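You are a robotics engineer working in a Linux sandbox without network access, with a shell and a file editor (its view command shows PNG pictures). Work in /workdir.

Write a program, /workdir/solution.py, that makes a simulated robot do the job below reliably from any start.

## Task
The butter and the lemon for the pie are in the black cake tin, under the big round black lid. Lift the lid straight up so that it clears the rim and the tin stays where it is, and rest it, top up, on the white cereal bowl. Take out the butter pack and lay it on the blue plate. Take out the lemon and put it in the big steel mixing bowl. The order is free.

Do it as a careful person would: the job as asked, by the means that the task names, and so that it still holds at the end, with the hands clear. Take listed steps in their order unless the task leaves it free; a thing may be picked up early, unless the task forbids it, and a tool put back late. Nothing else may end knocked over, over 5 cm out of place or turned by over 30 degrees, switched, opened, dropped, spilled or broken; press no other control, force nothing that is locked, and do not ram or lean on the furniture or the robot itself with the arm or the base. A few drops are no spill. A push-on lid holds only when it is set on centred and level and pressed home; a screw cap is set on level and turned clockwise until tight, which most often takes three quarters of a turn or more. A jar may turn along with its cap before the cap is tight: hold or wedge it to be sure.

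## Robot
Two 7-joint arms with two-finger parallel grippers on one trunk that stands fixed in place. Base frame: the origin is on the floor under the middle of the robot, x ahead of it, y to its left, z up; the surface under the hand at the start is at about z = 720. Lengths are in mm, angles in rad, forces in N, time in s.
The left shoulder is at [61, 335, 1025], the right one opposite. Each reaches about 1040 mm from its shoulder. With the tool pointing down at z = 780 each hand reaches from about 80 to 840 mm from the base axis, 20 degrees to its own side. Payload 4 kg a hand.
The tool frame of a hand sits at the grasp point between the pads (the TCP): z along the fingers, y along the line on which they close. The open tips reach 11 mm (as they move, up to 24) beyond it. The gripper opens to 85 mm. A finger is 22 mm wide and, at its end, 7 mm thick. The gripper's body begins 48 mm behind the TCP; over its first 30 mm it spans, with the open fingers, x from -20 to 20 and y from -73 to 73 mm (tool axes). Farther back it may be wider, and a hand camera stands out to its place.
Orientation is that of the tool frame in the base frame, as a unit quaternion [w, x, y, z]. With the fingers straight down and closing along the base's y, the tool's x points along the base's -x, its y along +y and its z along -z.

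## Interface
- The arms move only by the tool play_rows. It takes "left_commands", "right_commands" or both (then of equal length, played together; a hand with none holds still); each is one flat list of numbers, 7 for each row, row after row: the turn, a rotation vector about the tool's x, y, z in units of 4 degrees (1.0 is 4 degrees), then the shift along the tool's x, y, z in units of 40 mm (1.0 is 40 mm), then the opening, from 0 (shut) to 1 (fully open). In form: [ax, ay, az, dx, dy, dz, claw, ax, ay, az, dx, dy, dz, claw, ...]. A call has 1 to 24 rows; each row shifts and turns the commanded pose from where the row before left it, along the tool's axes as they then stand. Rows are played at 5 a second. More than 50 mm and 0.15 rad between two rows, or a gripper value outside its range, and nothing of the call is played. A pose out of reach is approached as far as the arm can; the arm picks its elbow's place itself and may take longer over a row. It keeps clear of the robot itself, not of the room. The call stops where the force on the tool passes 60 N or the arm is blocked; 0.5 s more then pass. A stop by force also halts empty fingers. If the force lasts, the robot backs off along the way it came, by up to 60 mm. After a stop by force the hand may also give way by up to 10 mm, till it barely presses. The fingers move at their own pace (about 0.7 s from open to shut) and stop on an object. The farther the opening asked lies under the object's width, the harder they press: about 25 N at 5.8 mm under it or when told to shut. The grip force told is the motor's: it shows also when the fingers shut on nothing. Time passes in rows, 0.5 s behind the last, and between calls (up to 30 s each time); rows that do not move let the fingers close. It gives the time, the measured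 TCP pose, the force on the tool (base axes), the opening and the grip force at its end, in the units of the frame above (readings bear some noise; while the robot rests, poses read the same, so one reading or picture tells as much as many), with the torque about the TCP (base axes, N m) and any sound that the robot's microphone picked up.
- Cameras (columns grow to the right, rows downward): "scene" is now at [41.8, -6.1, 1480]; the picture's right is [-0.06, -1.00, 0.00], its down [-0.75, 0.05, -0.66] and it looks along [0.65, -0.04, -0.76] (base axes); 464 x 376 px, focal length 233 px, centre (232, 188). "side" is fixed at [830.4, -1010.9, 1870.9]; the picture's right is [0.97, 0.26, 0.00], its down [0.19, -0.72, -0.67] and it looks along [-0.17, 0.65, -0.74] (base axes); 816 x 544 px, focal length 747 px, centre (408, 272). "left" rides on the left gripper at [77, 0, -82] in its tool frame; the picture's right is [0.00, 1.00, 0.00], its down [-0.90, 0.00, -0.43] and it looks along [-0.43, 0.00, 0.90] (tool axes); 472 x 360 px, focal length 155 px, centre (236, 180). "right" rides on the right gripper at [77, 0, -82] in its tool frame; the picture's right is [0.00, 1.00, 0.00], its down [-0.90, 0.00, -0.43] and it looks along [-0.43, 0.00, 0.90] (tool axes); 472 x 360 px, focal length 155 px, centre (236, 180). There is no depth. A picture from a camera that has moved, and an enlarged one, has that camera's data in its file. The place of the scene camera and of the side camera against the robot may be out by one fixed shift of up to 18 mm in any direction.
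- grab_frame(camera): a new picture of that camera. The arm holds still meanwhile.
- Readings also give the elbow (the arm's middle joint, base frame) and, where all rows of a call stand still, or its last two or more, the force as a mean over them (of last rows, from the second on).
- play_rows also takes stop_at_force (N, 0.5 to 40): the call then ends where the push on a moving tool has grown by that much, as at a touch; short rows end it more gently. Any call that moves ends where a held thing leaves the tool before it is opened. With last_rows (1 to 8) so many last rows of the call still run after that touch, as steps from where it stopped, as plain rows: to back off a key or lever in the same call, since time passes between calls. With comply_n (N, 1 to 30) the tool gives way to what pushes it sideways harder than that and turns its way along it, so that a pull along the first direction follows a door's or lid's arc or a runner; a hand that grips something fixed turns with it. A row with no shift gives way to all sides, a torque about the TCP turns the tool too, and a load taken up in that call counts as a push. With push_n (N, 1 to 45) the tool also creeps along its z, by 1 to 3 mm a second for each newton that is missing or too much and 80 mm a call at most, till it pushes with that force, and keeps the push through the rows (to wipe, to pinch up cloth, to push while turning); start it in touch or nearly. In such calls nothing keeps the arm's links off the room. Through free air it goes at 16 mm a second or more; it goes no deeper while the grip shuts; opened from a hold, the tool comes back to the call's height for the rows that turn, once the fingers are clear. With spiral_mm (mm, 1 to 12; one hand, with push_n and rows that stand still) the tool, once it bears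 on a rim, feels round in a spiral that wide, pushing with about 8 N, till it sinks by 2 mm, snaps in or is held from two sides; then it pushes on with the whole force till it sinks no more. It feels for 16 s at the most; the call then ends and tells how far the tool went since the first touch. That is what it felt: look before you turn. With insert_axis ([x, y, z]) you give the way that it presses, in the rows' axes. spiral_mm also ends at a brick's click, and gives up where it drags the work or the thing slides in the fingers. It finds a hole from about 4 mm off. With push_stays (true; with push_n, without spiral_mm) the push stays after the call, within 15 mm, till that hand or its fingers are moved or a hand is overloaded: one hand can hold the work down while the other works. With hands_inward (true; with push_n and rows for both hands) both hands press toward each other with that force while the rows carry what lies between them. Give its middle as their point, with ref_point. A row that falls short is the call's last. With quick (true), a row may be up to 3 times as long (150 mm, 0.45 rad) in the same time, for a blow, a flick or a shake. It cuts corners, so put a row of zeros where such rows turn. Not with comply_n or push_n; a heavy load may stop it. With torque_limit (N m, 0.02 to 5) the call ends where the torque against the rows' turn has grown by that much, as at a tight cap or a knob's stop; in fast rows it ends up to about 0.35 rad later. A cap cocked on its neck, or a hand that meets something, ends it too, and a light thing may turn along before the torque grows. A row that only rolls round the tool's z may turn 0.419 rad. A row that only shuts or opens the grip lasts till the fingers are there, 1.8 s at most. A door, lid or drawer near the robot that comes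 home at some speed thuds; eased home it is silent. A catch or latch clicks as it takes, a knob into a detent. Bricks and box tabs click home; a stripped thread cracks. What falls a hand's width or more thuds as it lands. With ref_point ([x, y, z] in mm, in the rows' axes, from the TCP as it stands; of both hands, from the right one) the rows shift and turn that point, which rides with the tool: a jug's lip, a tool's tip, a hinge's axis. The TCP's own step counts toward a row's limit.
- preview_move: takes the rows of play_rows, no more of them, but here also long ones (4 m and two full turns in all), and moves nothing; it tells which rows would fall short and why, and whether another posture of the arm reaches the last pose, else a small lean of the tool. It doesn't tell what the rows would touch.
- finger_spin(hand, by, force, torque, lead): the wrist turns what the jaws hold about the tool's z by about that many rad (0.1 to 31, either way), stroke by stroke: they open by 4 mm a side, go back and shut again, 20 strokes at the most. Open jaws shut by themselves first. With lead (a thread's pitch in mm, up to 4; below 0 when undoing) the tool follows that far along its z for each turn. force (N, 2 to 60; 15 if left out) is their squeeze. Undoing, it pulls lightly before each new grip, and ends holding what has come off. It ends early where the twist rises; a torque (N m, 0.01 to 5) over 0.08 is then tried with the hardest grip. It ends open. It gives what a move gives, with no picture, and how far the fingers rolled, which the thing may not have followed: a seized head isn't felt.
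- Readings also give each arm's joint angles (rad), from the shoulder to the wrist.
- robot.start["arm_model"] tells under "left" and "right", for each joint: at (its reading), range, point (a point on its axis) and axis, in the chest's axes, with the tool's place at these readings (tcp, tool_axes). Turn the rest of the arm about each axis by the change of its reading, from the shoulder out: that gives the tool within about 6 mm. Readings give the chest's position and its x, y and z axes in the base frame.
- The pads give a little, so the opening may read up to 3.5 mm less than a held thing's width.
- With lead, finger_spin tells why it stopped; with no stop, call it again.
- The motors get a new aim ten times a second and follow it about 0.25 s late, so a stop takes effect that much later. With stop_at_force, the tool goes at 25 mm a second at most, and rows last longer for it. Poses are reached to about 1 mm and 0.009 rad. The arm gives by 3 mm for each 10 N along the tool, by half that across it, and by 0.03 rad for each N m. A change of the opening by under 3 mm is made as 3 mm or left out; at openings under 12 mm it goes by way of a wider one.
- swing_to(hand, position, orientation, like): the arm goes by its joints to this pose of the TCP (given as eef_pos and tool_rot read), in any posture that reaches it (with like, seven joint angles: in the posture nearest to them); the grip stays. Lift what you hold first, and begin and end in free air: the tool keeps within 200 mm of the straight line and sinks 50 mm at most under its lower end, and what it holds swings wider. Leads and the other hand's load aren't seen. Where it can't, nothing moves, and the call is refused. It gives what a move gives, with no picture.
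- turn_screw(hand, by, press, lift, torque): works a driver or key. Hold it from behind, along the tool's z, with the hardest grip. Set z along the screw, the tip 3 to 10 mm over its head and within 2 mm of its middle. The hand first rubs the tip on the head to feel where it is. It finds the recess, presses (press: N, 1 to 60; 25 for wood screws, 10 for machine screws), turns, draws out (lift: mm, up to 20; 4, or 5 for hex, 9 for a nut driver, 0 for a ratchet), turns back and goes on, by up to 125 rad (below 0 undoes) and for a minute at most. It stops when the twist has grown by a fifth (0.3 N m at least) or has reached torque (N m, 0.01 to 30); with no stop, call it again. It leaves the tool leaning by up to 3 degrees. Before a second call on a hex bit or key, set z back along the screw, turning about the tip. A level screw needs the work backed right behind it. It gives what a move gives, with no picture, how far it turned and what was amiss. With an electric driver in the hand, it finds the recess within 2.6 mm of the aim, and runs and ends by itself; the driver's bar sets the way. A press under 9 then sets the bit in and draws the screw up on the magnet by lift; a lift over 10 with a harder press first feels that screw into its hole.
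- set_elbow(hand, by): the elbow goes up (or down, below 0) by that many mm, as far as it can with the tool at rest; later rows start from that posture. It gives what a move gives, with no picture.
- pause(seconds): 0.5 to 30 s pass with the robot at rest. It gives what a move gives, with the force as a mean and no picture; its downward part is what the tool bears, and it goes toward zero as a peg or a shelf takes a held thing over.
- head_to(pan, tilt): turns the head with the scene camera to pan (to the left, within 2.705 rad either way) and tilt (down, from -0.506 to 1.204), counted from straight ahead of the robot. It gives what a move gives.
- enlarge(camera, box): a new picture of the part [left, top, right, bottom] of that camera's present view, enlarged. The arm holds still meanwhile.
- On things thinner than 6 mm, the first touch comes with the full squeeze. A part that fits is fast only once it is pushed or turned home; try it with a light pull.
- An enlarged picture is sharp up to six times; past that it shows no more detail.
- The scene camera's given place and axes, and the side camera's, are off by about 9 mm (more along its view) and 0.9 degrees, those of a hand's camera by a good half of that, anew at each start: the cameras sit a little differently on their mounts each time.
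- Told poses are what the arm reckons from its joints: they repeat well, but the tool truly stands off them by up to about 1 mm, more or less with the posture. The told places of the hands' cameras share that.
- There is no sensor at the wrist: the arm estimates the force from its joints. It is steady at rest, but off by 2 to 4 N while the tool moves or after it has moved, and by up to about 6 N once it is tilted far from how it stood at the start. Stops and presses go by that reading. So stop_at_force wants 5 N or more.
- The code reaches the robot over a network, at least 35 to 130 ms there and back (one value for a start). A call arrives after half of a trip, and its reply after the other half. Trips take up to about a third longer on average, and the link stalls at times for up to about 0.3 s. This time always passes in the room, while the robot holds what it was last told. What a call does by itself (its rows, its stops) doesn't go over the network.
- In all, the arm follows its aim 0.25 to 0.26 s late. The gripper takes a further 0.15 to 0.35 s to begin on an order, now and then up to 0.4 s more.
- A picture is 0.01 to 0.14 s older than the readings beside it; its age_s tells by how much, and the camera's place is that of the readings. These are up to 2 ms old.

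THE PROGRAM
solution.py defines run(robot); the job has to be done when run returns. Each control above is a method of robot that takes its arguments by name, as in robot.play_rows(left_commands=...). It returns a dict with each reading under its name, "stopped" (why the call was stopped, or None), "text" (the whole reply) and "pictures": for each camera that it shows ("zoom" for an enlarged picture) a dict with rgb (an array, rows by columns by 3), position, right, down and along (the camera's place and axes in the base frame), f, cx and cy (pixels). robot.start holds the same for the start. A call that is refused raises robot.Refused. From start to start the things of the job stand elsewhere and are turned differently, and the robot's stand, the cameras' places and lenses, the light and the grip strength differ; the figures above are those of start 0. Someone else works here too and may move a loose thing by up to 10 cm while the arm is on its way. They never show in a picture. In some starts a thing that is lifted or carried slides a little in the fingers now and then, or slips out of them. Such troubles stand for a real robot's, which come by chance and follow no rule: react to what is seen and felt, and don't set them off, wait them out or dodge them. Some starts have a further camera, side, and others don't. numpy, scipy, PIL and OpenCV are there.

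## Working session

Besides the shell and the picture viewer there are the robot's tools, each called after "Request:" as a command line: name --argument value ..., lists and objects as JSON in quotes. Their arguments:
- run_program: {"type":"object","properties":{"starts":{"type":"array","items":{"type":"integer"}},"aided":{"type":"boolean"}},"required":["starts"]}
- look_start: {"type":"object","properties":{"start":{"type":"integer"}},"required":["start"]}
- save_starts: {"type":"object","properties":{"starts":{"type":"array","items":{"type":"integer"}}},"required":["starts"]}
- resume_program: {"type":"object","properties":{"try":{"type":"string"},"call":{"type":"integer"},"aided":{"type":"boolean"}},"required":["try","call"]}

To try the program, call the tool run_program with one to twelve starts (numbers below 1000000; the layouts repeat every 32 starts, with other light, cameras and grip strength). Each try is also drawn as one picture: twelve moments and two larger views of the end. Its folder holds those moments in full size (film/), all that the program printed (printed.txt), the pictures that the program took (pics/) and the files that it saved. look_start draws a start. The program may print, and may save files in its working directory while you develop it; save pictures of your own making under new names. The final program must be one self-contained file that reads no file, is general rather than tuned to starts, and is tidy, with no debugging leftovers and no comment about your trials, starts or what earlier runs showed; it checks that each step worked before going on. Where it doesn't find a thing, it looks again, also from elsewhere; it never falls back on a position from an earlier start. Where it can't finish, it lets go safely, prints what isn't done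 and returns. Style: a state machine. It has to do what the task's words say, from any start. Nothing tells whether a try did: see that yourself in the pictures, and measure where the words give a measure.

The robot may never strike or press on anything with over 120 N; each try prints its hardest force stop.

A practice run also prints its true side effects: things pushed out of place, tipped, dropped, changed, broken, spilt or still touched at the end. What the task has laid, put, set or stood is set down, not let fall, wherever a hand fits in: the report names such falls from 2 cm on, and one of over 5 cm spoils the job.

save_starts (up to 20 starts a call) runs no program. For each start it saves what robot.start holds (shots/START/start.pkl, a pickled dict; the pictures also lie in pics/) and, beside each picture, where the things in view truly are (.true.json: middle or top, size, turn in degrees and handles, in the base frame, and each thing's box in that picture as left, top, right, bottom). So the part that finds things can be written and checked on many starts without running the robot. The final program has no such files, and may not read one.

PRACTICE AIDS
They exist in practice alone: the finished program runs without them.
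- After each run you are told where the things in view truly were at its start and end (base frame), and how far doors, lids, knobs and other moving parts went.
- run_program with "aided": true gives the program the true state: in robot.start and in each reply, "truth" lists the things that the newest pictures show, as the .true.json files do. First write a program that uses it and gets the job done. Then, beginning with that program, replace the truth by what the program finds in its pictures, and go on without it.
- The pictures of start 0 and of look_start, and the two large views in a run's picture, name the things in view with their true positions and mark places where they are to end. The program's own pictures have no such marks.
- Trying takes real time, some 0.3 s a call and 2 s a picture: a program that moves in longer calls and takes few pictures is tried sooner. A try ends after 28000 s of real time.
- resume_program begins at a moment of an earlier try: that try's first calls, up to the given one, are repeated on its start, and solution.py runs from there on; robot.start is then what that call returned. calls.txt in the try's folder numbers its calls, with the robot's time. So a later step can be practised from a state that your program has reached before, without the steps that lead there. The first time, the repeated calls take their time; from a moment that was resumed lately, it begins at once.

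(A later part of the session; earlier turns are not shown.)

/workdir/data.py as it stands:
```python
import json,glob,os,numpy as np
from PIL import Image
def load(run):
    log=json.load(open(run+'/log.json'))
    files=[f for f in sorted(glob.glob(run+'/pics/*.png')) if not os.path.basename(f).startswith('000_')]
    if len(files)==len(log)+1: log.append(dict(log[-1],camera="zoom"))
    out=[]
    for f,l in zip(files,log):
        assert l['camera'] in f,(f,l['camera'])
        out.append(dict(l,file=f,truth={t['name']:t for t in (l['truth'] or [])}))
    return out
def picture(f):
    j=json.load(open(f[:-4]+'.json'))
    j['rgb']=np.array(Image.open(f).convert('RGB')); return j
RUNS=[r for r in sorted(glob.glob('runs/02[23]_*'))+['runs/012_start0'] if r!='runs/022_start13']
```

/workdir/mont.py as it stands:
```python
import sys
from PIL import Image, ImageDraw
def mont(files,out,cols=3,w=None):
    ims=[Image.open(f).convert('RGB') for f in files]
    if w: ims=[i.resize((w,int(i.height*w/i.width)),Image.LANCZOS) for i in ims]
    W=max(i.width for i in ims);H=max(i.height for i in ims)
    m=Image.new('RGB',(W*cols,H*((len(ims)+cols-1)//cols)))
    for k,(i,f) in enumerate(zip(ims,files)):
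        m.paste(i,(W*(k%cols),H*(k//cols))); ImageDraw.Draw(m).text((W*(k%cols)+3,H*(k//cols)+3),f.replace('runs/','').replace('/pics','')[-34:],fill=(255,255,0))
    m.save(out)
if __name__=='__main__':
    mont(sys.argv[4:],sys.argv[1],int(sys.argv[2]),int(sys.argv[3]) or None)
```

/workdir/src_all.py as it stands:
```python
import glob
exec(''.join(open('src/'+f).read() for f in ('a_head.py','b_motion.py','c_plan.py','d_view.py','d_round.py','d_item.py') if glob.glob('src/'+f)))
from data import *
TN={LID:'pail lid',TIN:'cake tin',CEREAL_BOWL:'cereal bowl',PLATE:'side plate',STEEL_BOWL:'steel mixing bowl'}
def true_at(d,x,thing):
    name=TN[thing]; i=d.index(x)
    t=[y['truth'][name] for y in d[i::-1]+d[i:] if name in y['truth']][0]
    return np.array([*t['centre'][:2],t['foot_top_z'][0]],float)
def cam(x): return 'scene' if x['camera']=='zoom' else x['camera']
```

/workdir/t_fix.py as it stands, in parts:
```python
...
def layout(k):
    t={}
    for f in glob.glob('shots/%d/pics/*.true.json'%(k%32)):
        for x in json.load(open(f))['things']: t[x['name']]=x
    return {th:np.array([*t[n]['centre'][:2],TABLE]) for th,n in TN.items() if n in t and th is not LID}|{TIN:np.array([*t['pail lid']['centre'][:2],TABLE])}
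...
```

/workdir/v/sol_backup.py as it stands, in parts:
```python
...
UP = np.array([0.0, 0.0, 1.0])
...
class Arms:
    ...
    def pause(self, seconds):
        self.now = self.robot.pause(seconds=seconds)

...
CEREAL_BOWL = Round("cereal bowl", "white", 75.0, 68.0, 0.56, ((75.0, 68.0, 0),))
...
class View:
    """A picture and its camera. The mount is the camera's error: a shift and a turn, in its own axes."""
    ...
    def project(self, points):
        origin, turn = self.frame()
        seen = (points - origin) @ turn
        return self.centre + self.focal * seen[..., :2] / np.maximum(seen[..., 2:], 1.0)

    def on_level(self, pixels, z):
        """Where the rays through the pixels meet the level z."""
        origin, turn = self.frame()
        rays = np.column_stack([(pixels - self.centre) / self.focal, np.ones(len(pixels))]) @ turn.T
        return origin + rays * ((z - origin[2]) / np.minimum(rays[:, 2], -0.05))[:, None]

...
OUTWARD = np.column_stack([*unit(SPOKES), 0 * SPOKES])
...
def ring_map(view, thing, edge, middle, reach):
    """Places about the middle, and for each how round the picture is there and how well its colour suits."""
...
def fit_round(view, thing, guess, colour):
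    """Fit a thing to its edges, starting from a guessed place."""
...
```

Request:
resume_program --try "037_start79" --call 203

```text
start 79: the program ran to its end; ended at 621 s after 240 calls; force stops 0; side effects: butter is still touched; picture: runs/049_start79/film.png
truly, at the start (base frame, mm): pail lid middle [500.0, 100.0, 811.0], turned -90.0 degrees; cereal bowl middle [447.0, -161.0, 754.0], turned -117.0 degrees; side plate middle [754.0, 209.0, 730.0], turned 4.0 degrees; steel mixing bowl middle [765.0, -200.0, 782.0], turned -109.0 degrees; cake tin middle [500.0, 100.0, 757.0], turned -90.0 degrees
truly, at the end (base frame, mm): pail lid middle [448.0, -160.0, 804.0], turned -90.0 degrees; butter pack middle [508.0, 103.0, 744.0], turned 0.0 degrees; side plate middle [754.0, 209.0, 730.0], turned 4.0 degrees; lemon middle [783.0, -198.0, 752.0]; steel mixing bowl middle [765.0, -200.0, 782.0], turned -109.0 degrees; cake tin middle [500.0, 100.0, 757.0], turned -90.0 degrees; pastry brush middle [910.0, 270.0, 726.0], turned -87.0 degrees
62.0 2 60.5/9.3 60.5/9.3 60.5/9.2
62.0 5 60.5/9.7 60.5/9.6 60.5/10.2
62.0 15 60.5/9.2 60.5/9.2 60.5/9.6
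62.0 2 60.5/9.7 60.5/9.5 60.5/9.7
62.0 5 60.5/10.4 60.5/9.7 60.5/9.8
62.0 15 60.5/8.9 60.5/9.1 60.5/8.3
62.0 2 60.5/9.1 60.5/9.5 60.5/9.8
62.0 5 60.5/9.5 60.5/8.1 60.5/8.7
62.0 15 60.5/9.4 60.5/9.5 60.5/9.1
62.0 2 60.5/9.2 60.5/8.4 60.5/8.6
62.0 5 59.8/15.0 59.2/0.6 59.2/1.3
BREAK
57.8 15 57.1/16.9 57.1/17.6 57.1/17.3
57.8 2 57.1/16.8 57.1/16.1 57.1/16.9
57.8 5 57.1/16.4 57.1/16.8 57.1/17.2
57.8 15 57.1/14.5 57.1/13.3 57.1/13.1
57.8 2 57.1/13.9 57.1/14.0 57.1/13.9
57.8 5 57.1/13.8 57.1/13.5 57.1/13.4
57.8 15 57.1/13.6 57.1/14.3 57.1/14.3
57.8 2 57.1/12.9 57.1/12.9 57.1/13.1
57.8 5 57.1/14.2 57.1/14.1 57.1/14.1
57.8 15 57.1/13.6 57.1/13.9 57.1/13.3
57.8 2 57.1/13.0 57.1/13.5 57.1/13.6
57.8 5 57.1/13.4 57.1/13.8 57.1/13.6
57.8 15 57.1/13.3 57.1/14.4 57.1/13.1
57.8 2 57.1/14.0 57.1/13.4 57.1/13.0
57.8 5 56.8/16.1 56.8/15.7 56.8/15.8
57.8 15 57.1/14.4 57.1/14.4 57.1/15.0
57.8 2 57.1/14.3 57.1/14.5 57.1/14.9
57.8 5 57.1/13.2 57.1/12.9 57.1/13.2
57.8 15 57.1/13.4 57.1/14.2 57.1/13.5
57.8 2 56.8/16.8 57.1/13.8 57.1/13.5
57.8 5 57.1/15.4 57.1/15.4 57.1/15.5
57.8 15 57.1/13.5 57.1/14.1 57.1/13.7
57.8 2 57.1/13.5 57.1/13.7 57.1/13.7
57.8 5 57.1/13.0 57.1/14.0 57.1/13.5
57.8 15 57.1/14.0 57.1/13.7 57.1/14.1
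57.8 2 57.1/15.0 57.1/14.9 57.1/14.9
57.8 5 57.1/13.8 57.1/13.4 57.1/13.5
57.8 15 57.1/13.4 57.1/13.5 57.1/13.6
57.8 2 57.1/13.8 57.1/13.6 57.1/13.8
57.8 5 56.8/15.5 56.8/15.4 57.1/15.8
57.8 15 57.1/13.8 57.1/13.3 57.1/13.6
57.8 2 56.8/16.1 57.1/13.3 57.1/13.5
57.8 5 57.1/14.5 57.1/14.0 57.1/13.9
57.8 15 57.1/14.4 57.1/13.9 57.1/13.9
57.8 2 56.8/15.7 57.1/13.5 57.1/13.6
57.8 5 57.1/13.8 57.1/13.5 57.1/13.6
57.8 15 57.1/13.7 57.1/13.2 57.1/13.6
57.8 2 57.1/15.0 57.1/15.1 57.1/14.9
57.8 5 57.1/15.2 57.1/14.8 57.1/14.4
57.8 15 57.1/14.4 57.1/14.1 57.1/15.3
57.8 2 57.1/14.8 57.1/14.9 57.1/14.7
57.8 5 57.1/15.3 57.1/15.6 57.1/15.6
57.8 15 57.1/15.0 57.1/14.9 57.1/14.0
57.8 2 56.8/15.3 57.1/15.3 57.1/15.3
57.8 5 57.1/15.3 57.1/15.0 57.1/14.3
57.8 15 57.1/13.5 57.1/13.4 57.1/13.4
57.8 2 57.1/14.1 57.1/13.8 57.1/14.2
57.8 5 57.1/12.9 57.1/13.8 57.1/13.8
57.8 15 57.1/14.1 57.1/13.5 57.1/14.0
```

```bash
cd /workdir; cat > solution.py <<'E'
import itertools, collections
def run(robot):
    def go(g):
        return robot.play_rows(left_commands=[0,0,0,0,0,0,g/85])
    f=lambda r:"%.1f/%.1f"%(r["left_finger_gap"], r["left_finger_force"])
    width=61.7
    n=collections.Counter()
    for k in range(8):
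      for d,above in itertools.product((5,4,3,2.5,2,1.5),(2,15)):
        go(width+above)
        a=go(width-d); b=robot.pause(seconds=0.5)
        n[d,above]+=1
        w=b["left_finger_gap"]+0.13*b["left_finger_force"]
        kick=b["left_finger_force"]<1.2 or w<width-0.8
        print(round(width,1), d, above, f(a), f(b), round(w,1), "KICK" if kick else "")
        if kick:
            width=min(w,width-d)
            while b["left_finger_force"]<6:
                go(width+3); go(width-4); b=robot.pause(seconds=0.5); print("   probe",f(b))
                width=b["left_finger_gap"]+0.13*b["left_finger_force"]
        if width<30: return
E
```

```text
(no output)
```

Request:
resume_program --try "037_start79" --call 203

```text
start 79: the program ran to its end; ended at 781 s after 327 calls; force stops 0; side effects: butter broken; butter is still touched; picture: runs/050_start79/film.png
truly, at the start (base frame, mm): pail lid middle [500.0, 100.0, 811.0], turned -90.0 degrees; cereal bowl middle [447.0, -161.0, 754.0], turned -117.0 degrees; side plate middle [754.0, 209.0, 730.0], turned 4.0 degrees; steel mixing bowl middle [765.0, -200.0, 782.0], turned -109.0 degrees; cake tin middle [500.0, 100.0, 757.0], turned -90.0 degrees
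truly, at the end (base frame, mm): pail lid middle [448.0, -160.0, 804.0], turned -90.0 degrees; butter pack middle [507.0, 103.0, 744.0], turned 0.0 degrees; side plate middle [754.0, 209.0, 730.0], turned 4.0 degrees; lemon middle [783.0, -198.0, 752.0]; steel mixing bowl middle [765.0, -200.0, 782.0], turned -109.0 degrees; cake tin middle [500.0, 100.0, 757.0], turned -90.0 degrees; pastry brush middle [910.0, 270.0, 726.0], turned -87.0 degrees
.1/0.8 45.9/1.1 46.0 KICK
   probe 43.9/21.4
46.7 2.5 15 43.2/35.5 45.2/1.7 45.4 KICK
   probe 43.5/20.4
46.2 2 2 44.9/2.8 44.9/1.8 45.1 KICK
   probe 43.2/22.1
46.1 2 15 44.9/3.3 44.9/3.1 45.3 
46.1 1.5 2 45.2/0.7 45.2/0.6 45.3 KICK
   probe 43.5/17.3
45.7 1.5 15 44.9/1.8 44.9/2.5 45.2 
45.7 5 2 43.5/17.6 43.5/17.1 45.7 
45.7 5 15 43.5/18.7 43.5/19.0 46.0 
45.7 4 2 43.9/13.2 43.9/13.3 45.6 
45.7 4 15 43.9/14.6 43.9/14.9 45.8 
45.7 3 2 44.5/6.9 44.5/7.5 45.5 
45.7 3 15 44.5/8.9 44.5/8.8 45.6 
45.7 2.5 2 44.5/5.6 44.5/5.1 45.2 
45.7 2.5 15 44.5/4.3 44.5/5.4 45.2 
45.7 2 2 44.9/1.9 44.9/1.7 45.1 
45.7 2 15 44.5/3.5 44.5/2.7 44.9 KICK
   probe 43.2/22.4
46.1 1.5 2 44.9/0.2 44.9/1.2 45.1 KICK
   probe 43.5/17.9
45.8 1.5 15 44.9/2.0 44.9/2.3 45.2 
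45.8 5 2 43.2/18.7 43.2/18.9 45.7 
45.8 5 15 43.5/16.9 43.5/16.4 45.6 
45.8 4 2 43.5/11.8 43.5/12.5 45.1 
45.8 4 15 43.5/11.5 43.9/11.3 45.4 
45.8 3 2 44.5/6.1 44.5/6.4 45.3 
45.8 3 15 44.5/6.4 44.5/7.1 45.4 
45.8 2.5 2 44.5/5.0 44.5/4.5 45.1 
45.8 2.5 15 44.5/4.3 44.5/4.1 45.0 
45.8 2 2 44.9/2.0 44.9/1.8 45.1 
45.8 2 15 44.9/2.6 44.9/3.1 45.3 
45.8 1.5 2 44.9/1.3 44.9/0.9 45.0 KICK
   probe 43.2/19.8
45.8 1.5 15 44.9/3.0 44.9/3.1 45.3 
45.8 5 2 43.5/15.7 43.5/15.5 45.5 
45.8 5 15 43.5/16.5 43.5/17.2 45.7 
45.8 4 2 43.5/12.9 43.5/12.8 45.2 
45.8 4 15 43.5/11.2 43.5/11.0 44.9 KICK
41.8 3 2 43.2/24.5 43.2/24.3 46.4 
41.8 3 15 43.2/24.7 43.2/25.0 46.5 
41.8 2.5 2 43.2/26.1 43.2/25.3 46.5 
41.8 2.5 15 43.2/25.0 43.2/25.3 46.5 
41.8 2 2 43.2/21.4 43.2/21.2 46.0 
41.8 2 15 43.2/21.1 43.2/20.8 45.9 
41.8 1.5 2 43.2/21.6 43.2/21.4 46.0 
41.8 1.5 15 43.2/20.0 43.2/20.3 45.8 
41.8 5 2 41.5/25.5 41.5/25.2 44.8 
41.8 5 15 41.5/24.9 41.5/25.4 44.8 
41.8 4 2 41.5/24.5 41.5/24.3 44.7 
41.8 4 15 41.5/25.5 41.5/25.7 44.8 
41.8 3 2 42.2/17.7 42.2/17.8 44.5 
41.8 3 15 41.5/19.4 41.5/19.2 44.0 
41.8 2.5 2 42.2/16.3 42.2/16.7 44.4 
41.8 2.5 15 42.2/16.4 42.2/16.8 44.4 
41.8 2 2 42.2/15.5 42.2/15.0 44.2 
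41.8 2 15 42.2/14.7 42.2/13.9 44.0 
41.8 1.5 2 42.2/12.4 42.2/12.7 43.9 
41.8 1.5 15 42.2/12.1 42.2/12.2 43.8 
41.8 5 2 41.5/25.0 41.5/25.2 44.8 
41.8 5 15 41.5/25.0 41.5/25.8 44.9 
41.8 4 2 41.5/25.1 41.5/25.5 44.8 
41.8 4 15 41.5/24.7 41.5/25.1 44.8 
41.8 3 2 41.5/20.3 41.5/20.9 44.2 
41.8 3 15 41.5/19.9 41.5/20.8 44.2 
41.8 2.5 2 42.2/16.7 42.2/16.4 44.3 
41.8 2.5 15 42.2/16.6 42.2/16.8 44.4 
41.8 2 2 42.2/12.8 42.2/12.8 43.9 
41.8 2 15 42.2/13.8 42.2/14.0 44.0 
41.8 1.5 2 42.2/11.9 42.2/12.0 43.8 
41.8 1.5 15 42.2/11.3 42.2/11.1 43.6
```

```bash
cd /workdir; head -45 runs/050_start79/printed.txt
```

```text
61.7 5 2 58.8/16.0 58.8/15.7 60.8 KICK
56.7 5 15 54.1/22.1 54.4/16.9 56.6 
56.7 4 2 54.7/10.9 54.7/12.0 56.3 
56.7 4 15 54.7/11.0 54.7/11.6 56.2 
56.7 3 2 55.8/6.4 55.8/6.9 56.7 
56.7 3 15 55.1/8.1 55.1/8.5 56.2 
56.7 2.5 2 55.8/5.7 55.8/5.8 56.6 
56.7 2.5 15 54.7/0.1 54.4/0.1 54.4 KICK
   probe 52.0/9.4
53.2 2 2 51.3/0.6 51.3/0.2 51.3 KICK
   probe 49.3/14.9
51.2 2 15 50.3/4.6 50.3/4.8 50.9 
51.2 1.5 2 50.7/1.9 50.7/2.5 51.0 
51.2 1.5 15 50.3/3.0 50.3/2.9 50.7 
51.2 5 2 49.3/16.6 49.3/17.2 51.5 
51.2 5 15 49.3/18.7 49.3/19.0 51.8 
51.2 4 2 49.6/12.7 49.6/13.0 51.3 
51.2 4 15 49.6/13.8 49.6/13.8 51.4 
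51.2 3 2 50.0/7.3 50.0/6.8 50.9 
51.2 3 15 50.0/7.7 50.0/7.8 51.0 
51.2 2.5 2 49.6/9.2 51.7/0.1 51.7 KICK
   probe 47.3/15.8
49.4 2.5 15 47.6/14.8 45.2/31.6 49.3 
49.4 2 2 47.6/0.0 47.6/0.3 47.6 KICK
   probe 45.9/16.6
48.1 2 15 52.7/1.9 46.9/0.2 46.9 KICK
   probe 44.9/20.0
47.5 1.5 2 46.9/0.3 46.9/0.6 47.0 KICK
   probe 44.9/18.8
47.3 1.5 15 46.2/2.6 46.2/3.0 46.6 
47.3 5 2 44.9/18.2 45.2/17.6 47.5 
47.3 5 15 45.2/17.5 45.2/17.2 47.4 
47.3 4 2 45.2/13.4 45.2/13.5 47.0 
47.3 4 15 45.6/11.8 45.6/11.4 47.1 
47.3 3 2 45.9/6.4 45.9/6.8 46.8 
47.3 3 15 45.6/8.4 45.6/8.8 46.7 
47.3 2.5 2 55.1/0.8 45.9/1.1 46.0 KICK
   probe 43.9/21.4
46.7 2.5 15 43.2/35.5 45.2/1.7 45.4 KICK
   probe 43.5/20.4
46.2 2 2 44.9/2.8 44.9/1.8 45.1 KICK
   probe 43.2/22.1
46.1 2 15 44.9/3.3 44.9/3.1 45.3 
46.1 1.5 2 45.2/0.7 45.2/0.6 45.3 KICK
   probe 43.5/17.3
```

```bash
cd /workdir; for r in runs/03[1267]_*; do echo -n "$r  "; grep -E "follow True \{\} \[\('right'[^(]*\)\] " $r/dev.txt | grep -oE "[0-9.]+, [0-9.]+\)\]" | awk -F'[,)]' '$2>5' | head -2 | tr '\n' ' '; grep -E "follow True \{\} \[\('left'[^(]*\)\] " $r/dev.txt | grep -oE "[0-9.]+, [0-9.]+\)\]" | awk -F'[,)]' '$2>2' | tr '\n' ' '; echo; done; cat > solution.py <<'E'
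import itertools, collections
def run(robot):
    def go(g):
        return robot.play_rows(left_commands=[0,0,0,0,0,0,g/85])
    f=lambda r:"%.1f/%.1f"%(r["left_finger_gap"], r["left_finger_force"])
    for k in range(25):
      out=[]
      for above in (63.5,66,70,77,84):
        go(above)
        a=go(58); b=robot.pause(seconds=0.5)
        out.append(f(a)+">"+f(b))
      print("  ".join(out))
    go(80)
E
```

```text
runs/031_start48  50.4, 36.7)] 49.9, 35.4)] 61.2, 10.4)] 61.2, 10.9)] 61.2, 8.7)] 
runs/032_start35  52.8, 22.6)] 52.5, 21.9)] 61.2, 6.1)] 60.8, 5.2)] 61.2, 6.4)] 
runs/032_start43  52.0, 26.0)] 61.2, 5.3)] 61.2, 4.9)] 61.2, 5.3)] 
runs/032_start52  49.7, 42.2)] 60.5, 16.6)] 60.8, 8.9)] 60.8, 10.2)] 
runs/032_start56  
runs/036_start67  52.0, 25.9)] 61.2, 4.8)] 61.2, 4.9)] 61.2, 5.7)] 
runs/036_start73  52.2, 25.2)] 52.2, 24.7)] 61.0, 4.3)] 61.0, 3.8)] 61.0, 5.6)] 61.0, 5.4)] 
runs/036_start75  49.9, 41.1)] 60.7, 9.0)] 60.7, 8.9)] 
runs/036_start88  50.8, 33.5)] 61.2, 5.7)] 60.9, 5.4)] 61.2, 7.4)] 
runs/037_start107  60.8, 8.9)] 60.8, 8.8)] 
runs/037_start66  50.4, 37.2)] 61.2, 6.5)] 61.2, 6.1)] 60.8, 7.7)] 
runs/037_start74  
runs/037_start79  50.3, 37.3)] 50.0, 36.1)] 60.5, 8.7)] 60.5, 8.6)] 56.8, 2.3)] 55.8, 9.1)] 
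runs/037_start90  50.0, 38.5)] 50.0, 37.8)] 60.8, 9.7)] 60.4, 9.2)] 60.4, 10.2)] 
runs/037_start95  
```

Request:
resume_program --try "037_start79" --call 203

```text
start 79: the program ran to its end; ended at 839 s after 376 calls; force stops 0; side effects: none; picture: runs/051_start79/film.png
truly, at the start (base frame, mm): pail lid middle [500.0, 100.0, 811.0], turned -90.0 degrees; cereal bowl middle [447.0, -161.0, 754.0], turned -117.0 degrees; side plate middle [754.0, 209.0, 730.0], turned 4.0 degrees; steel mixing bowl middle [765.0, -200.0, 782.0], turned -109.0 degrees; cake tin middle [500.0, 100.0, 757.0], turned -90.0 degrees
truly, at the end (base frame, mm): pail lid middle [448.0, -160.0, 804.0], turned -90.0 degrees; butter pack middle [514.0, 103.0, 744.0], turned 0.0 degrees; side plate middle [754.0, 209.0, 730.0], turned 4.0 degrees; lemon middle [783.0, -198.0, 752.0]; steel mixing bowl middle [765.0, -200.0, 782.0], turned -109.0 degrees; cake tin middle [500.0, 100.0, 757.0], turned -90.0 degrees; pastry brush middle [910.0, 270.0, 726.0], turned -87.0 degrees
0.7
59.8/12.0>59.8/11.9  59.8/11.4>59.8/11.5  59.8/11.0>59.8/11.5  59.8/11.8>59.8/11.6  59.8/11.3>59.8/11.0
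59.8/12.2>59.8/11.1  59.8/11.4>59.8/10.9  59.8/11.7>59.8/11.3  59.8/11.2>59.8/11.4  59.8/11.4>59.8/11.3
59.8/11.0>59.8/11.3  59.8/11.8>59.8/11.2  59.8/11.6>59.8/11.3  59.8/11.4>59.8/11.2  59.8/11.4>59.8/11.6
59.8/11.8>59.8/11.2  59.8/11.2>59.8/11.4  59.8/11.3>59.8/11.2  59.8/11.6>59.8/11.0  59.8/11.4>59.8/11.5
59.8/11.3>59.8/11.4  59.8/11.6>59.8/11.8  59.8/11.3>59.8/10.5  59.8/11.1>59.8/10.9  59.8/11.6>59.8/11.3
59.8/11.4>59.8/10.9  59.8/11.4>59.8/11.4  59.8/11.5>59.8/11.2  59.8/11.5>59.8/11.0  59.8/11.6>59.8/11.3
59.8/11.7>59.8/11.8  59.8/11.4>59.8/11.2  59.8/11.0>59.8/11.2  59.8/10.9>59.8/11.6  59.8/11.3>59.8/11.4
59.8/11.7>59.8/11.2  59.8/12.3>59.8/11.2  59.8/11.5>59.8/11.7  59.8/11.3>59.8/11.2  59.8/11.1>59.8/11.3
59.8/11.7>59.8/11.0  59.8/11.5>59.8/11.4  59.8/11.0>59.8/11.9  59.8/11.0>59.8/10.9  59.8/11.3>59.8/11.6
59.8/11.3>59.8/11.4  59.8/11.8>59.8/11.2  59.8/11.5>59.8/11.1  59.8/11.2>59.8/10.7  59.8/11.5>59.8/11.6
59.8/11.3>59.8/11.0  59.8/11.6>59.8/11.5  59.8/11.5>59.8/11.3  59.8/11.1>59.8/11.0  59.8/11.4>59.8/11.1
59.8/11.3>59.8/11.3  59.8/11.4>59.8/11.2  59.8/11.4>59.8/10.9  59.8/10.6>59.8/11.6  59.8/11.0>59.8/11.1
59.8/11.8>59.8/11.0  59.8/11.3>59.8/10.6  59.8/11.3>59.8/11.3  59.8/10.9>59.8/11.5  59.8/11.4>59.8/11.4
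59.8/11.4>59.8/11.4  59.8/11.6>59.8/11.5  59.8/11.7>59.8/10.6  59.8/11.9>59.8/11.3  59.8/11.1>59.8/11.3
59.8/11.1>59.8/11.0  59.8/11.4>59.8/11.7  59.8/11.1>59.8/11.2  59.8/11.4>59.8/11.4  59.8/10.8>59.8/11.2
59.8/11.5>59.8/11.4  59.8/11.8>59.8/11.3  59.8/12.2>59.8/11.8  59.8/11.6>59.8/11.2  59.8/11.5>59.8/11.0
59.8/11.9>59.8/11.0  59.8/11.8>59.8/10.9  59.8/11.8>59.8/11.4  59.8/11.4>59.8/10.9  59.8/10.9>59.8/11.1
59.8/11.4>59.8/11.1  59.8/11.4>59.8/11.5  59.8/11.0>59.8/11.2  59.8/11.7>59.8/11.8  59.8/11.6>59.8/11.5
59.8/11.0>59.8/11.2  59.8/11.1>59.8/11.2  59.8/11.6>59.8/11.5  59.8/11.2>59.8/11.6  59.8/11.1>59.8/11.2
59.8/11.6>59.8/11.1  59.8/12.5>59.8/11.6  59.8/11.6>59.8/10.8  59.8/11.4>59.8/11.1  59.8/10.7>59.8/11.5
59.8/11.5>59.8/11.0  59.8/11.3>59.8/11.4  59.8/12.0>59.8/10.9  59.8/11.1>59.8/11.8  59.8/11.1>59.8/11.4
59.8/11.5>59.8/11.3  59.8/11.5>59.8/12.0  59.8/11.4>59.8/11.1  59.8/11.4>59.8/11.7  59.8/11.4>59.8/11.6
59.8/11.1>59.8/12.0  59.8/11.9>59.8/10.5  59.8/11.4>59.8/11.2  59.8/11.0>59.8/11.1  59.8/11.3>59.8/11.3
59.8/11.4>59.8/11.3  59.8/11.2>59.8/11.7  59.8/11.0>59.8/11.0  59.8/11.2>59.8/11.6  59.8/10.9>59.8/11.7
```

```bash
cd /workdir; for s in 52 35; do grep -E "^(take_item|shift_item|put_item)" runs/032_start$s/dev.txt | tr '\n' ' '; echo; t=$(grep -E "^take_item" runs/032_start$s/dev.txt | tail -1 | sed 's/.*t=//'); awk -v t=$t '$2>t-1 && $2<t+16' runs/032_start$s/calls.txt | tr '\n' ';'; echo; done; cat > solution.py <<'E'
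import itertools, collections
def run(robot):
    def go(g):
        return robot.play_rows(left_commands=[0,0,0,0,0,0,g/85])
    f=lambda r:"%.1f/%.1f"%(r["left_finger_gap"], r["left_finger_force"])
    for ask in (58,57.5):
     for k in range(10):
      out=[]
      for above in (66,70,77,84):
        go(above)
        a=go(ask); b=robot.pause(seconds=0.5)
        out.append(f(a)+">"+f(b))
      print(ask,"  ".join(out))
    go(80)
E
```

```text
take_item t=112 put_item t=126 take_item t=171 shift_item t=182 take_item t=191 put_item t=203 
117 191.1 s pause;118 191.2 s grab_frame;119 192.8 s play_rows;120 193.9 s pause;121 193.9 s grab_frame;122 195.0 s play_rows;123 199.6 s play_rows;124 201.1 s play_rows;125 202.7 s pause;126 204.8 s play_rows;127 205.9 s pause;128 206.0 s grab_frame;
take_item t=211 put_item t=224 take_item t=270 shift_item t=282 take_item t=291 put_item t=303 
200 290.9 s pause;201 291.0 s grab_frame;202 292.3 s play_rows;203 293.5 s pause;204 293.7 s grab_frame;205 294.9 s play_rows;206 299.5 s play_rows;207 301.5 s play_rows;208 303.1 s pause;209 305.4 s play_rows;210 306.5 s pause;211 306.6 s grab_frame;
```

Request:
resume_program --try "032_start52" --call 123

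```text
start 52: the program ran to its end; ended at 501 s after 241 calls; force stops 0; side effects: none; picture: runs/052_start52/film.png
truly, at the start (base frame, mm): pail lid middle [500.0, 100.0, 811.0], turned -90.0 degrees; cereal bowl middle [463.0, -166.0, 754.0], turned 80.0 degrees; side plate middle [749.0, 210.0, 730.0], turned -100.0 degrees; steel mixing bowl middle [988.0, -176.0, 782.0], turned 34.0 degrees; cake tin middle [500.0, 100.0, 757.0], turned -90.0 degrees
truly, at the end (base frame, mm): pail lid middle [461.0, -166.0, 804.0], turned -53.0 degrees; cereal bowl middle [463.0, -166.0, 754.0], turned 80.0 degrees; butter pack middle [512.0, 101.0, 744.0], turned -1.0 degrees; side plate middle [749.0, 210.0, 730.0], turned -100.0 degrees; lemon middle [1032.0, -171.0, 756.0]; steel mixing bowl middle [988.0, -176.0, 782.0], turned 34.0 degrees; cake tin middle [500.0, 100.0, 757.0], turned -90.0 degrees; pastry brush middle [910.0, 270.0, 726.0], turned -87.0 degrees
58 60.5/15.2>60.5/15.2  60.5/16.1>60.5/15.7  60.5/15.2>60.5/15.7  60.5/12.2>60.5/12.0
58 60.5/14.1>60.5/13.8  60.5/15.1>60.5/15.1  60.5/12.6>60.5/12.4  60.5/15.2>60.5/15.6
58 59.9/16.4>60.5/15.1  60.5/12.6>60.5/12.7  60.5/14.0>60.5/14.2  60.5/14.6>60.5/15.2
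58 60.5/12.4>60.5/13.0  60.5/14.7>60.5/14.9  60.5/15.1>60.5/15.4  60.5/12.6>60.5/12.5
58 60.5/13.5>60.5/13.4  60.5/15.4>60.5/15.3  60.5/15.1>60.5/14.7  60.5/12.8>60.5/12.9
58 60.5/13.7>60.5/13.1  60.5/15.9>60.5/15.2  60.5/11.9>60.5/12.1  60.5/14.8>60.5/14.7
58 59.9/14.6>60.5/15.6  60.5/13.0>60.5/12.5  60.5/14.8>60.5/14.2  60.5/16.1>60.5/15.8
58 60.5/12.0>60.5/12.6  60.5/14.4>60.5/14.7  60.5/15.4>60.5/15.1  60.5/12.5>60.5/12.5
58 60.5/14.6>60.5/14.7  60.5/15.1>60.5/15.3  60.5/11.8>60.5/12.3  60.5/14.8>60.5/14.9
58 59.9/16.0>60.5/15.6  60.5/12.8>60.5/12.5  60.5/14.5>60.5/14.3  60.5/15.1>60.5/15.0
57.5 59.9/17.0>59.9/18.2  59.9/18.1>59.9/17.7  60.5/15.6>60.5/15.8  59.9/18.1>59.9/18.2
57.5 59.9/17.9>59.9/18.0  59.9/17.7>59.9/17.3  59.9/17.7>59.9/18.1  59.9/18.4>59.9/17.9
57.5 59.9/18.3>59.9/18.1  59.9/17.9>59.9/18.4  59.9/17.8>59.9/18.1  59.9/15.6>60.5/15.6
57.5 59.9/18.3>59.9/18.3  59.9/15.3>59.9/15.3  59.9/17.6>59.9/17.2  59.9/18.1>59.9/16.9
57.5 59.9/18.4>59.9/17.9  59.9/18.4>59.9/17.9  60.5/14.9>60.5/15.2  59.9/17.5>59.9/17.5
57.5 59.9/17.7>59.9/17.3  59.9/17.9>59.9/18.0  59.9/18.2>59.9/18.4  59.9/17.1>59.9/17.0
57.5 59.9/17.5>59.9/16.8  59.9/16.8>59.9/16.5  59.9/17.4>59.9/16.5  59.9/18.2>59.9/17.8
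57.5 59.9/16.4>59.9/16.2  59.9/17.9>59.9/18.2  59.9/17.8>59.9/17.9  59.9/17.5>59.9/17.3
57.5 60.5/14.6>60.5/14.1  59.9/18.1>59.9/17.8  59.9/18.1>59.9/18.0  59.9/17.7>59.9/17.7
57.5 59.9/17.6>59.9/17.1  59.9/17.1>59.9/17.3  59.9/18.1>59.9/18.6  59.9/17.9>59.9/18.1
```

Request:
resume_program --try "032_start35" --call 206

```text
start 35: the program ran to its end; ended at 613 s after 241 calls; force stops 0; side effects: none; picture: runs/053_start35/film.png
truly, at the start (base frame, mm): pail lid middle [350.0, 150.0, 811.0], turned -90.0 degrees; cereal bowl middle [286.0, -202.0, 754.0], turned -164.0 degrees; side plate middle [598.0, 295.0, 730.0], turned 18.0 degrees; steel mixing bowl middle [860.0, -116.0, 782.0], turned -162.0 degrees; cake tin middle [350.0, 150.0, 757.0], turned -90.0 degrees
truly, at the end (base frame, mm): pail lid middle [286.0, -204.0, 804.0], turned -90.0 degrees; cereal bowl middle [286.0, -202.0, 754.0], turned -164.0 degrees; butter pack middle [352.0, 148.0, 744.0], turned 0.0 degrees; side plate middle [598.0, 295.0, 730.0], turned 18.0 degrees; lemon middle [862.0, -118.0, 752.0]; steel mixing bowl middle [860.0, -116.0, 782.0], turned -162.0 degrees; cake tin middle [350.0, 150.0, 757.0], turned -90.0 degrees; pastry brush middle [760.0, 320.0, 726.0], turned -87.0 degrees
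58 60.8/8.6>60.8/8.0  60.8/9.5>60.8/9.5  60.5/9.4>60.8/9.7  60.8/9.5>60.8/9.5
58 60.8/9.5>60.8/8.6  60.5/9.8>60.5/9.6  60.8/8.8>60.8/8.7  60.8/9.4>60.8/9.7
58 60.8/9.1>60.8/9.2  60.8/9.8>60.8/9.8  60.8/9.9>60.8/9.9  60.8/9.3>60.8/9.5
58 60.5/9.6>60.5/9.9  60.8/8.9>60.8/9.2  60.8/8.7>60.8/9.8  60.8/9.3>60.8/9.7
58 60.8/9.8>60.8/9.2  60.8/9.3>60.8/9.4  60.8/8.9>60.8/9.7  60.5/9.7>60.8/9.5
58 60.8/9.3>60.8/9.2  60.8/9.1>60.8/9.3  60.8/9.1>60.8/9.5  60.5/9.2>60.8/9.3
58 60.5/9.7>60.5/9.0  60.8/9.8>60.8/9.5  60.8/9.2>60.8/8.4  60.8/10.1>60.8/9.5
58 60.8/9.9>60.8/9.4  60.5/9.8>60.5/9.6  60.8/9.0>60.8/9.2  60.8/9.3>60.8/9.6
58 60.8/9.7>60.8/9.7  60.8/9.9>60.8/9.6  60.8/9.0>60.8/8.9  60.5/9.5>60.8/9.6
58 60.8/9.3>60.8/8.9  60.8/9.8>60.8/9.6  60.8/9.4>60.8/9.2  60.5/10.4>60.8/10.1
57.5 60.5/9.9>60.5/10.3  60.5/10.7>60.5/10.8  60.5/11.0>60.5/10.4  60.5/10.5>60.8/11.1
57.5 60.5/10.2>60.5/10.0  60.5/10.6>60.8/10.2  60.5/11.7>60.5/10.4  60.5/10.3>60.5/10.5
57.5 60.5/10.7>60.5/10.2  60.5/10.0>60.8/10.2  60.5/10.8>60.5/10.3  60.5/10.3>60.5/10.5
57.5 60.5/10.7>60.5/10.4  60.5/11.0>60.5/10.3  60.5/9.9>60.5/10.0  60.5/11.0>60.5/9.8
57.5 60.5/10.3>60.5/10.0  60.5/10.7>60.5/10.8  60.5/10.4>60.5/10.8  60.5/10.3>60.5/9.8
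57.5 60.5/11.0>60.5/10.2  60.5/11.3>60.5/10.4  60.5/10.2>60.5/10.6  60.5/10.2>60.5/10.2
57.5 60.5/11.0>60.5/10.4  60.5/10.2>60.5/10.4  60.5/10.2>60.5/9.9  60.5/10.4>60.5/10.3
57.5 60.5/10.7>60.5/10.4  60.5/11.2>60.8/10.9  60.5/10.5>60.5/9.9  60.5/10.4>60.5/11.0
57.5 60.5/10.0>60.5/10.5  60.5/10.3>60.5/10.9  60.5/10.5>60.5/10.3  60.5/10.9>60.5/10.6
57.5 60.5/10.8>60.5/10.6  60.5/10.3>60.5/10.8  60.5/10.7>60.5/10.2  60.5/10.5>60.5/10.3
```

```bash
cd /workdir; cp v/sol_backup.py solution.py; grep -n "cereal" runs/037_start79/dev.txt | head -12; cat > t_a.py <<'E'
exec(open('t_fix.py').read().split("if __name__")[0])
from PIL import ImageDraw
for k,f in ((95,'runs/037_start95/pics/048_right.png'),(79,'runs/037_start79/pics/047_right.png')):
    v=View('right',picture(f),np.zeros(6))
    at=layout(k)[CEREAL_BOWL]; print('true',at, v.told_origin)
    places,ring,col=ring_map(v,CEREAL_BOWL,CEREAL_BOWL.edges[0],at,130)
    sc=ring*(0.2+col)
    Image.fromarray(np.uint8(np.clip(sc*400,0,255))).resize((420,420),0).save('v/a%d.png'%k)
    b=np.unravel_index(np.argmax(sc),sc.shape); print(places[b],sc[b])
    im=Image.fromarray(np.uint8(v.rgb)).resize((472*3,360*3)); d=ImageDraw.Draw(im)
    for g,c in ((at,'red'),(places[b],'lime')):
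        s=fit_round(v,CEREAL_BOWL,g,1.0); print(s.at,s.lift,s.score,len(s.pixels[0]))
        for p in v.project(g+68*UP+75*OUTWARD): d.point(tuple(3*p+1.5),fill=c)
        for p in s.pixels[0]: d.ellipse([*(3*p+0.5),*(3*p+2.5)],fill=c)
    im.crop((400,50,1000,600)).save('v/b%d.png'%k)
E
python3 t_a.py; python3 mont.py v/m.png 2 600 v/a95.png v/b95.png v/a79.png v/b79.png
```

```text
9:   find scene cereal bowl ([478.4, -192.4, 720.0], 9.4, 0.79)
21:   find right cereal bowl None
29:   find scene cereal bowl ([475.1, -191.0, 720.0], 30.8, 0.8)
41:   find right cereal bowl None
49:   find scene cereal bowl ([475.9, -191.8, 720.0], 25.0, 0.81)
63:   find right cereal bowl ([447.6, -165.5, 720.0], -20.2, 0.9)
67:   find scene cereal bowl ([480.3, -193.0, 720.0], 30.0, 0.91)
68:   misfit 1.99 {'lid': [500.7, 101.2, 795.0], 'cereal bowl': [448.2, -160.2, 720.0]}
89:   find scene cereal bowl ([448.5, -160.8, 720.0], -10.4, 0.91)
97:   find scene cereal bowl None
true [559. -99. 720.] [ 573.2  -67.4 1028.2]
[ 534.  -106.5  720. ] 0.48340430906005977
[ 562.31005745 -103.75192092  720.        ] -13.28878648700686 0.813877522945404 119
[ 538.08610624 -105.90437582  720.        ] 2.6998773828053118 0.4427160322666168 98
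true [ 447. -161.  720.] [ 477.3 -169.1 1025.1]
[ 439.5 -163.5  720. ] 0.46793752674956185
[ 447.29260796 -166.36855593  720.        ] -21.1148834097296 0.9018653631210327 120
[ 441.5279236  -165.13025243  720.        ] -1.0759627605655169 0.3755320906639099 107
```

View /workdir/v/m.png

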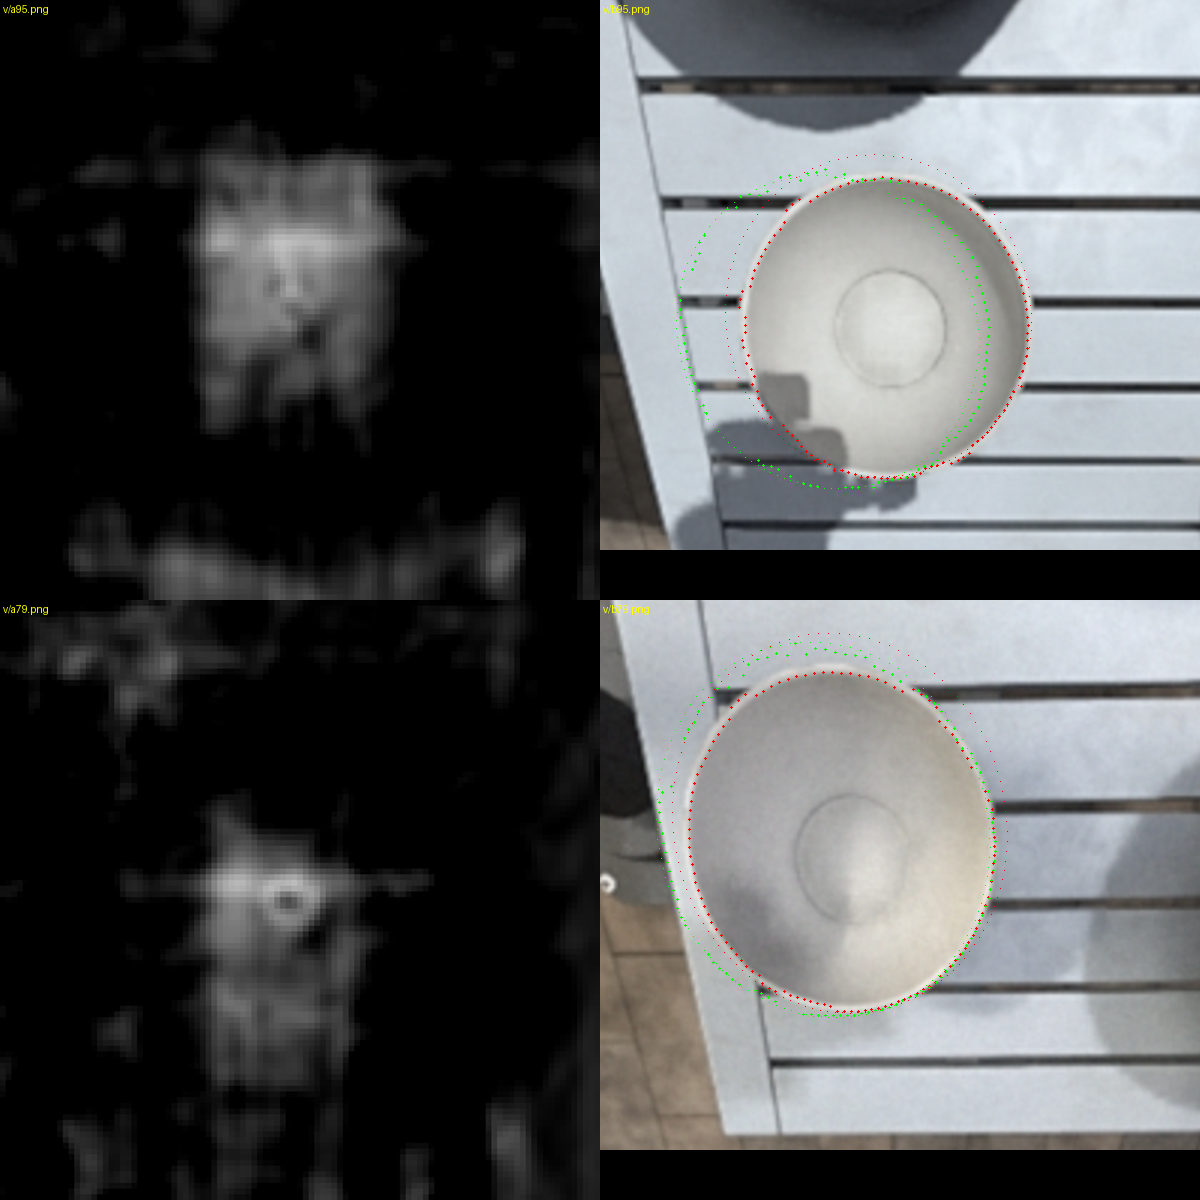

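```bash
cd /workdir; cat > t_b.py <<'E'
exec(open('t_fix.py').read().split("if __name__")[0])
res={'right':[],'zoom':[]}
for run in sorted(glob.glob('runs/03[1267]_*')):
    k=int(run.split('start')[1]); P=layout(k)
    if not os.path.exists(run+'/mounts.pkl'): continue
    mounts=pickle.load(open(run+'/mounts.pkl','rb'))
    fs=[sorted(glob.glob(run+'/pics/*_right.png'))[5]]+sorted(glob.glob(run+'/pics/*_zoom.png'))[:1]
    for f in fs:
        cam=f[:-4].split('_')[-1]; m=mounts['scene' if cam=='zoom' else cam]
        v=View('scene',picture(f),m)
        s=fit_round(v,CEREAL_BOWL,P[CEREAL_BOWL],1.0)
        pts=v.on_level(s.pixels[0],788.); r=np.hypot(*(pts-s.at)[:,:2].T)
        res[cam].append((k,round(float(np.median(r)),1),round(float(s.score),2)))
print(res)
E
python3 t_b.py; cat t_round.py | head -50; cat edit.py
```

```text
{'right': [(48, 75.6, 0.92), (35, 73.1, 0.84), (43, 72.9, 0.93), (52, 72.9, 0.89), (56, 73.4, 0.95), (67, 72.8, 0.82), (73, 71.6, 0.91), (75, 73.2, 0.92), (88, 73.4, 0.9), (107, 72.9, 0.9), (66, 73.6, 0.95), (79, 72.2, 0.9), (90, 72.5, 0.88)], 'zoom': [(48, 73.4, 0.89), (35, 74.2, 0.89), (43, 74.2, 0.81), (52, 73.2, 0.91), (56, 73.7, 0.9), (67, 73.5, 0.85), (73, 72.7, 0.74), (75, 73.2, 0.9), (88, 73.4, 0.88), (107, 72.9, 0.93), (66, 74.8, 0.96), (79, 73.8, 0.75), (90, 72.9, 0.94)]}
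import sys,time
exec(open('src/a_head.py').read()+open('src/b_motion.py').read()+open('src/c_plan.py').read()+open('src/d_view.py').read()+open('src/d_round.py').read())
from data import *
R=namedtuple('R','name radius height colour')
TH={'pail lid':R('lid',120,31,'black'),'cake tin':R('tin',104,75,'black'),'cereal bowl':R('c',74,68,'white'),'side plate':R('p',99.5,20,'blue'),'steel mixing bowl':R('s',128,125,'steel')}
D={r:load(r) for r in RUNS}
def case(tag,cam,name,wide):
    res=[]
    for r,d in D.items():
        for x in [x for x in d if x['tag']==tag and x['camera']==cam][:1]:
            t=x['truth'].get(name) or [y['truth'][name] for y in d if name in y['truth']][0]
            z=t['foot_top_z'][0]; c=np.array(t['centre'][:2])
            v=View(cam,picture(x['file']),np.zeros(6))
            grid,ro,co=round_scores(v,TH[name],z,np.array([650,50.]) if wide else c,np.array([480,520.]) if wide else 130)
            s=ro*(0.2+0.8*co)
            dist=np.hypot(grid[...,0]-c[0],grid[...,1]-c[1])
            i=np.unravel_index(np.argmax(np.where(dist<35,s,-9)),s.shape)
            d2=np.hypot(*(grid[...,:2]-grid[i][:2]).transpose(2,0,1))
            j=np.unravel_index(np.argmax(np.where(d2>25,s,-9)),s.shape)
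            res.append((s[i],s[j],ro[i],co[i],dist[i],int(r.split('start')[1])))
    a=np.array(res); w=np.argmin(a[:,0]-a[:,1])
    print('%-11s %-5s %-8s n%2d true %.2f/%.2f false %.2f/%.2f ring min %.2f col min %.2f err %.0f/%.0f worst margin %.2f @%d'%(tag,cam,name[:8],len(a),a[:,0].min(),np.median(a[:,0]),a[:,1].max(),np.median(a[:,1]),a[:,2].min(),a[:,3].min(),np.median(a[:,4]),a[:,4].max(),a[w,0]-a[w,1],a[w,5]))
if __name__=='__main__':
  for EDGE_FLOOR in map(float,sys.argv[1:]):
    print(EDGE_FLOOR); t0=time.time()
    for n in ('pail lid','cereal bowl','side plate','steel mixing bowl'): case('survey','zoom',n,True)
    case('survey','scene','cereal bowl',True)
    case('open','zoom','cake tin',True); case('open','zoom','pail lid',True); case('lifted','zoom','cereal bowl',False)
    case('calib','left','pail lid',False); case('lid150','right','pail lid',False); case('lid29','right','pail lid',False)
    case('tin view','right','cake tin',False); case('hover butter','left','cake tin',False); case('over steel','right','steel mixing bowl',False); case('butter put','left','side plate',False); case('held butter','left','side plate',False)
    print(time.time()-t0)
def sub(path, old, new):
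    s = open(path).read()
    assert s.count(old) == 1, (path, s.count(old), old)
    open(path, 'w').write(s.replace(old, new))
A,B,C,V,R,I,EY,J,D=['src/'+n+'.py' for n in 'a_head b_motion c_plan d_view d_round d_item e_eyes f_job z_dev'.split()]
```

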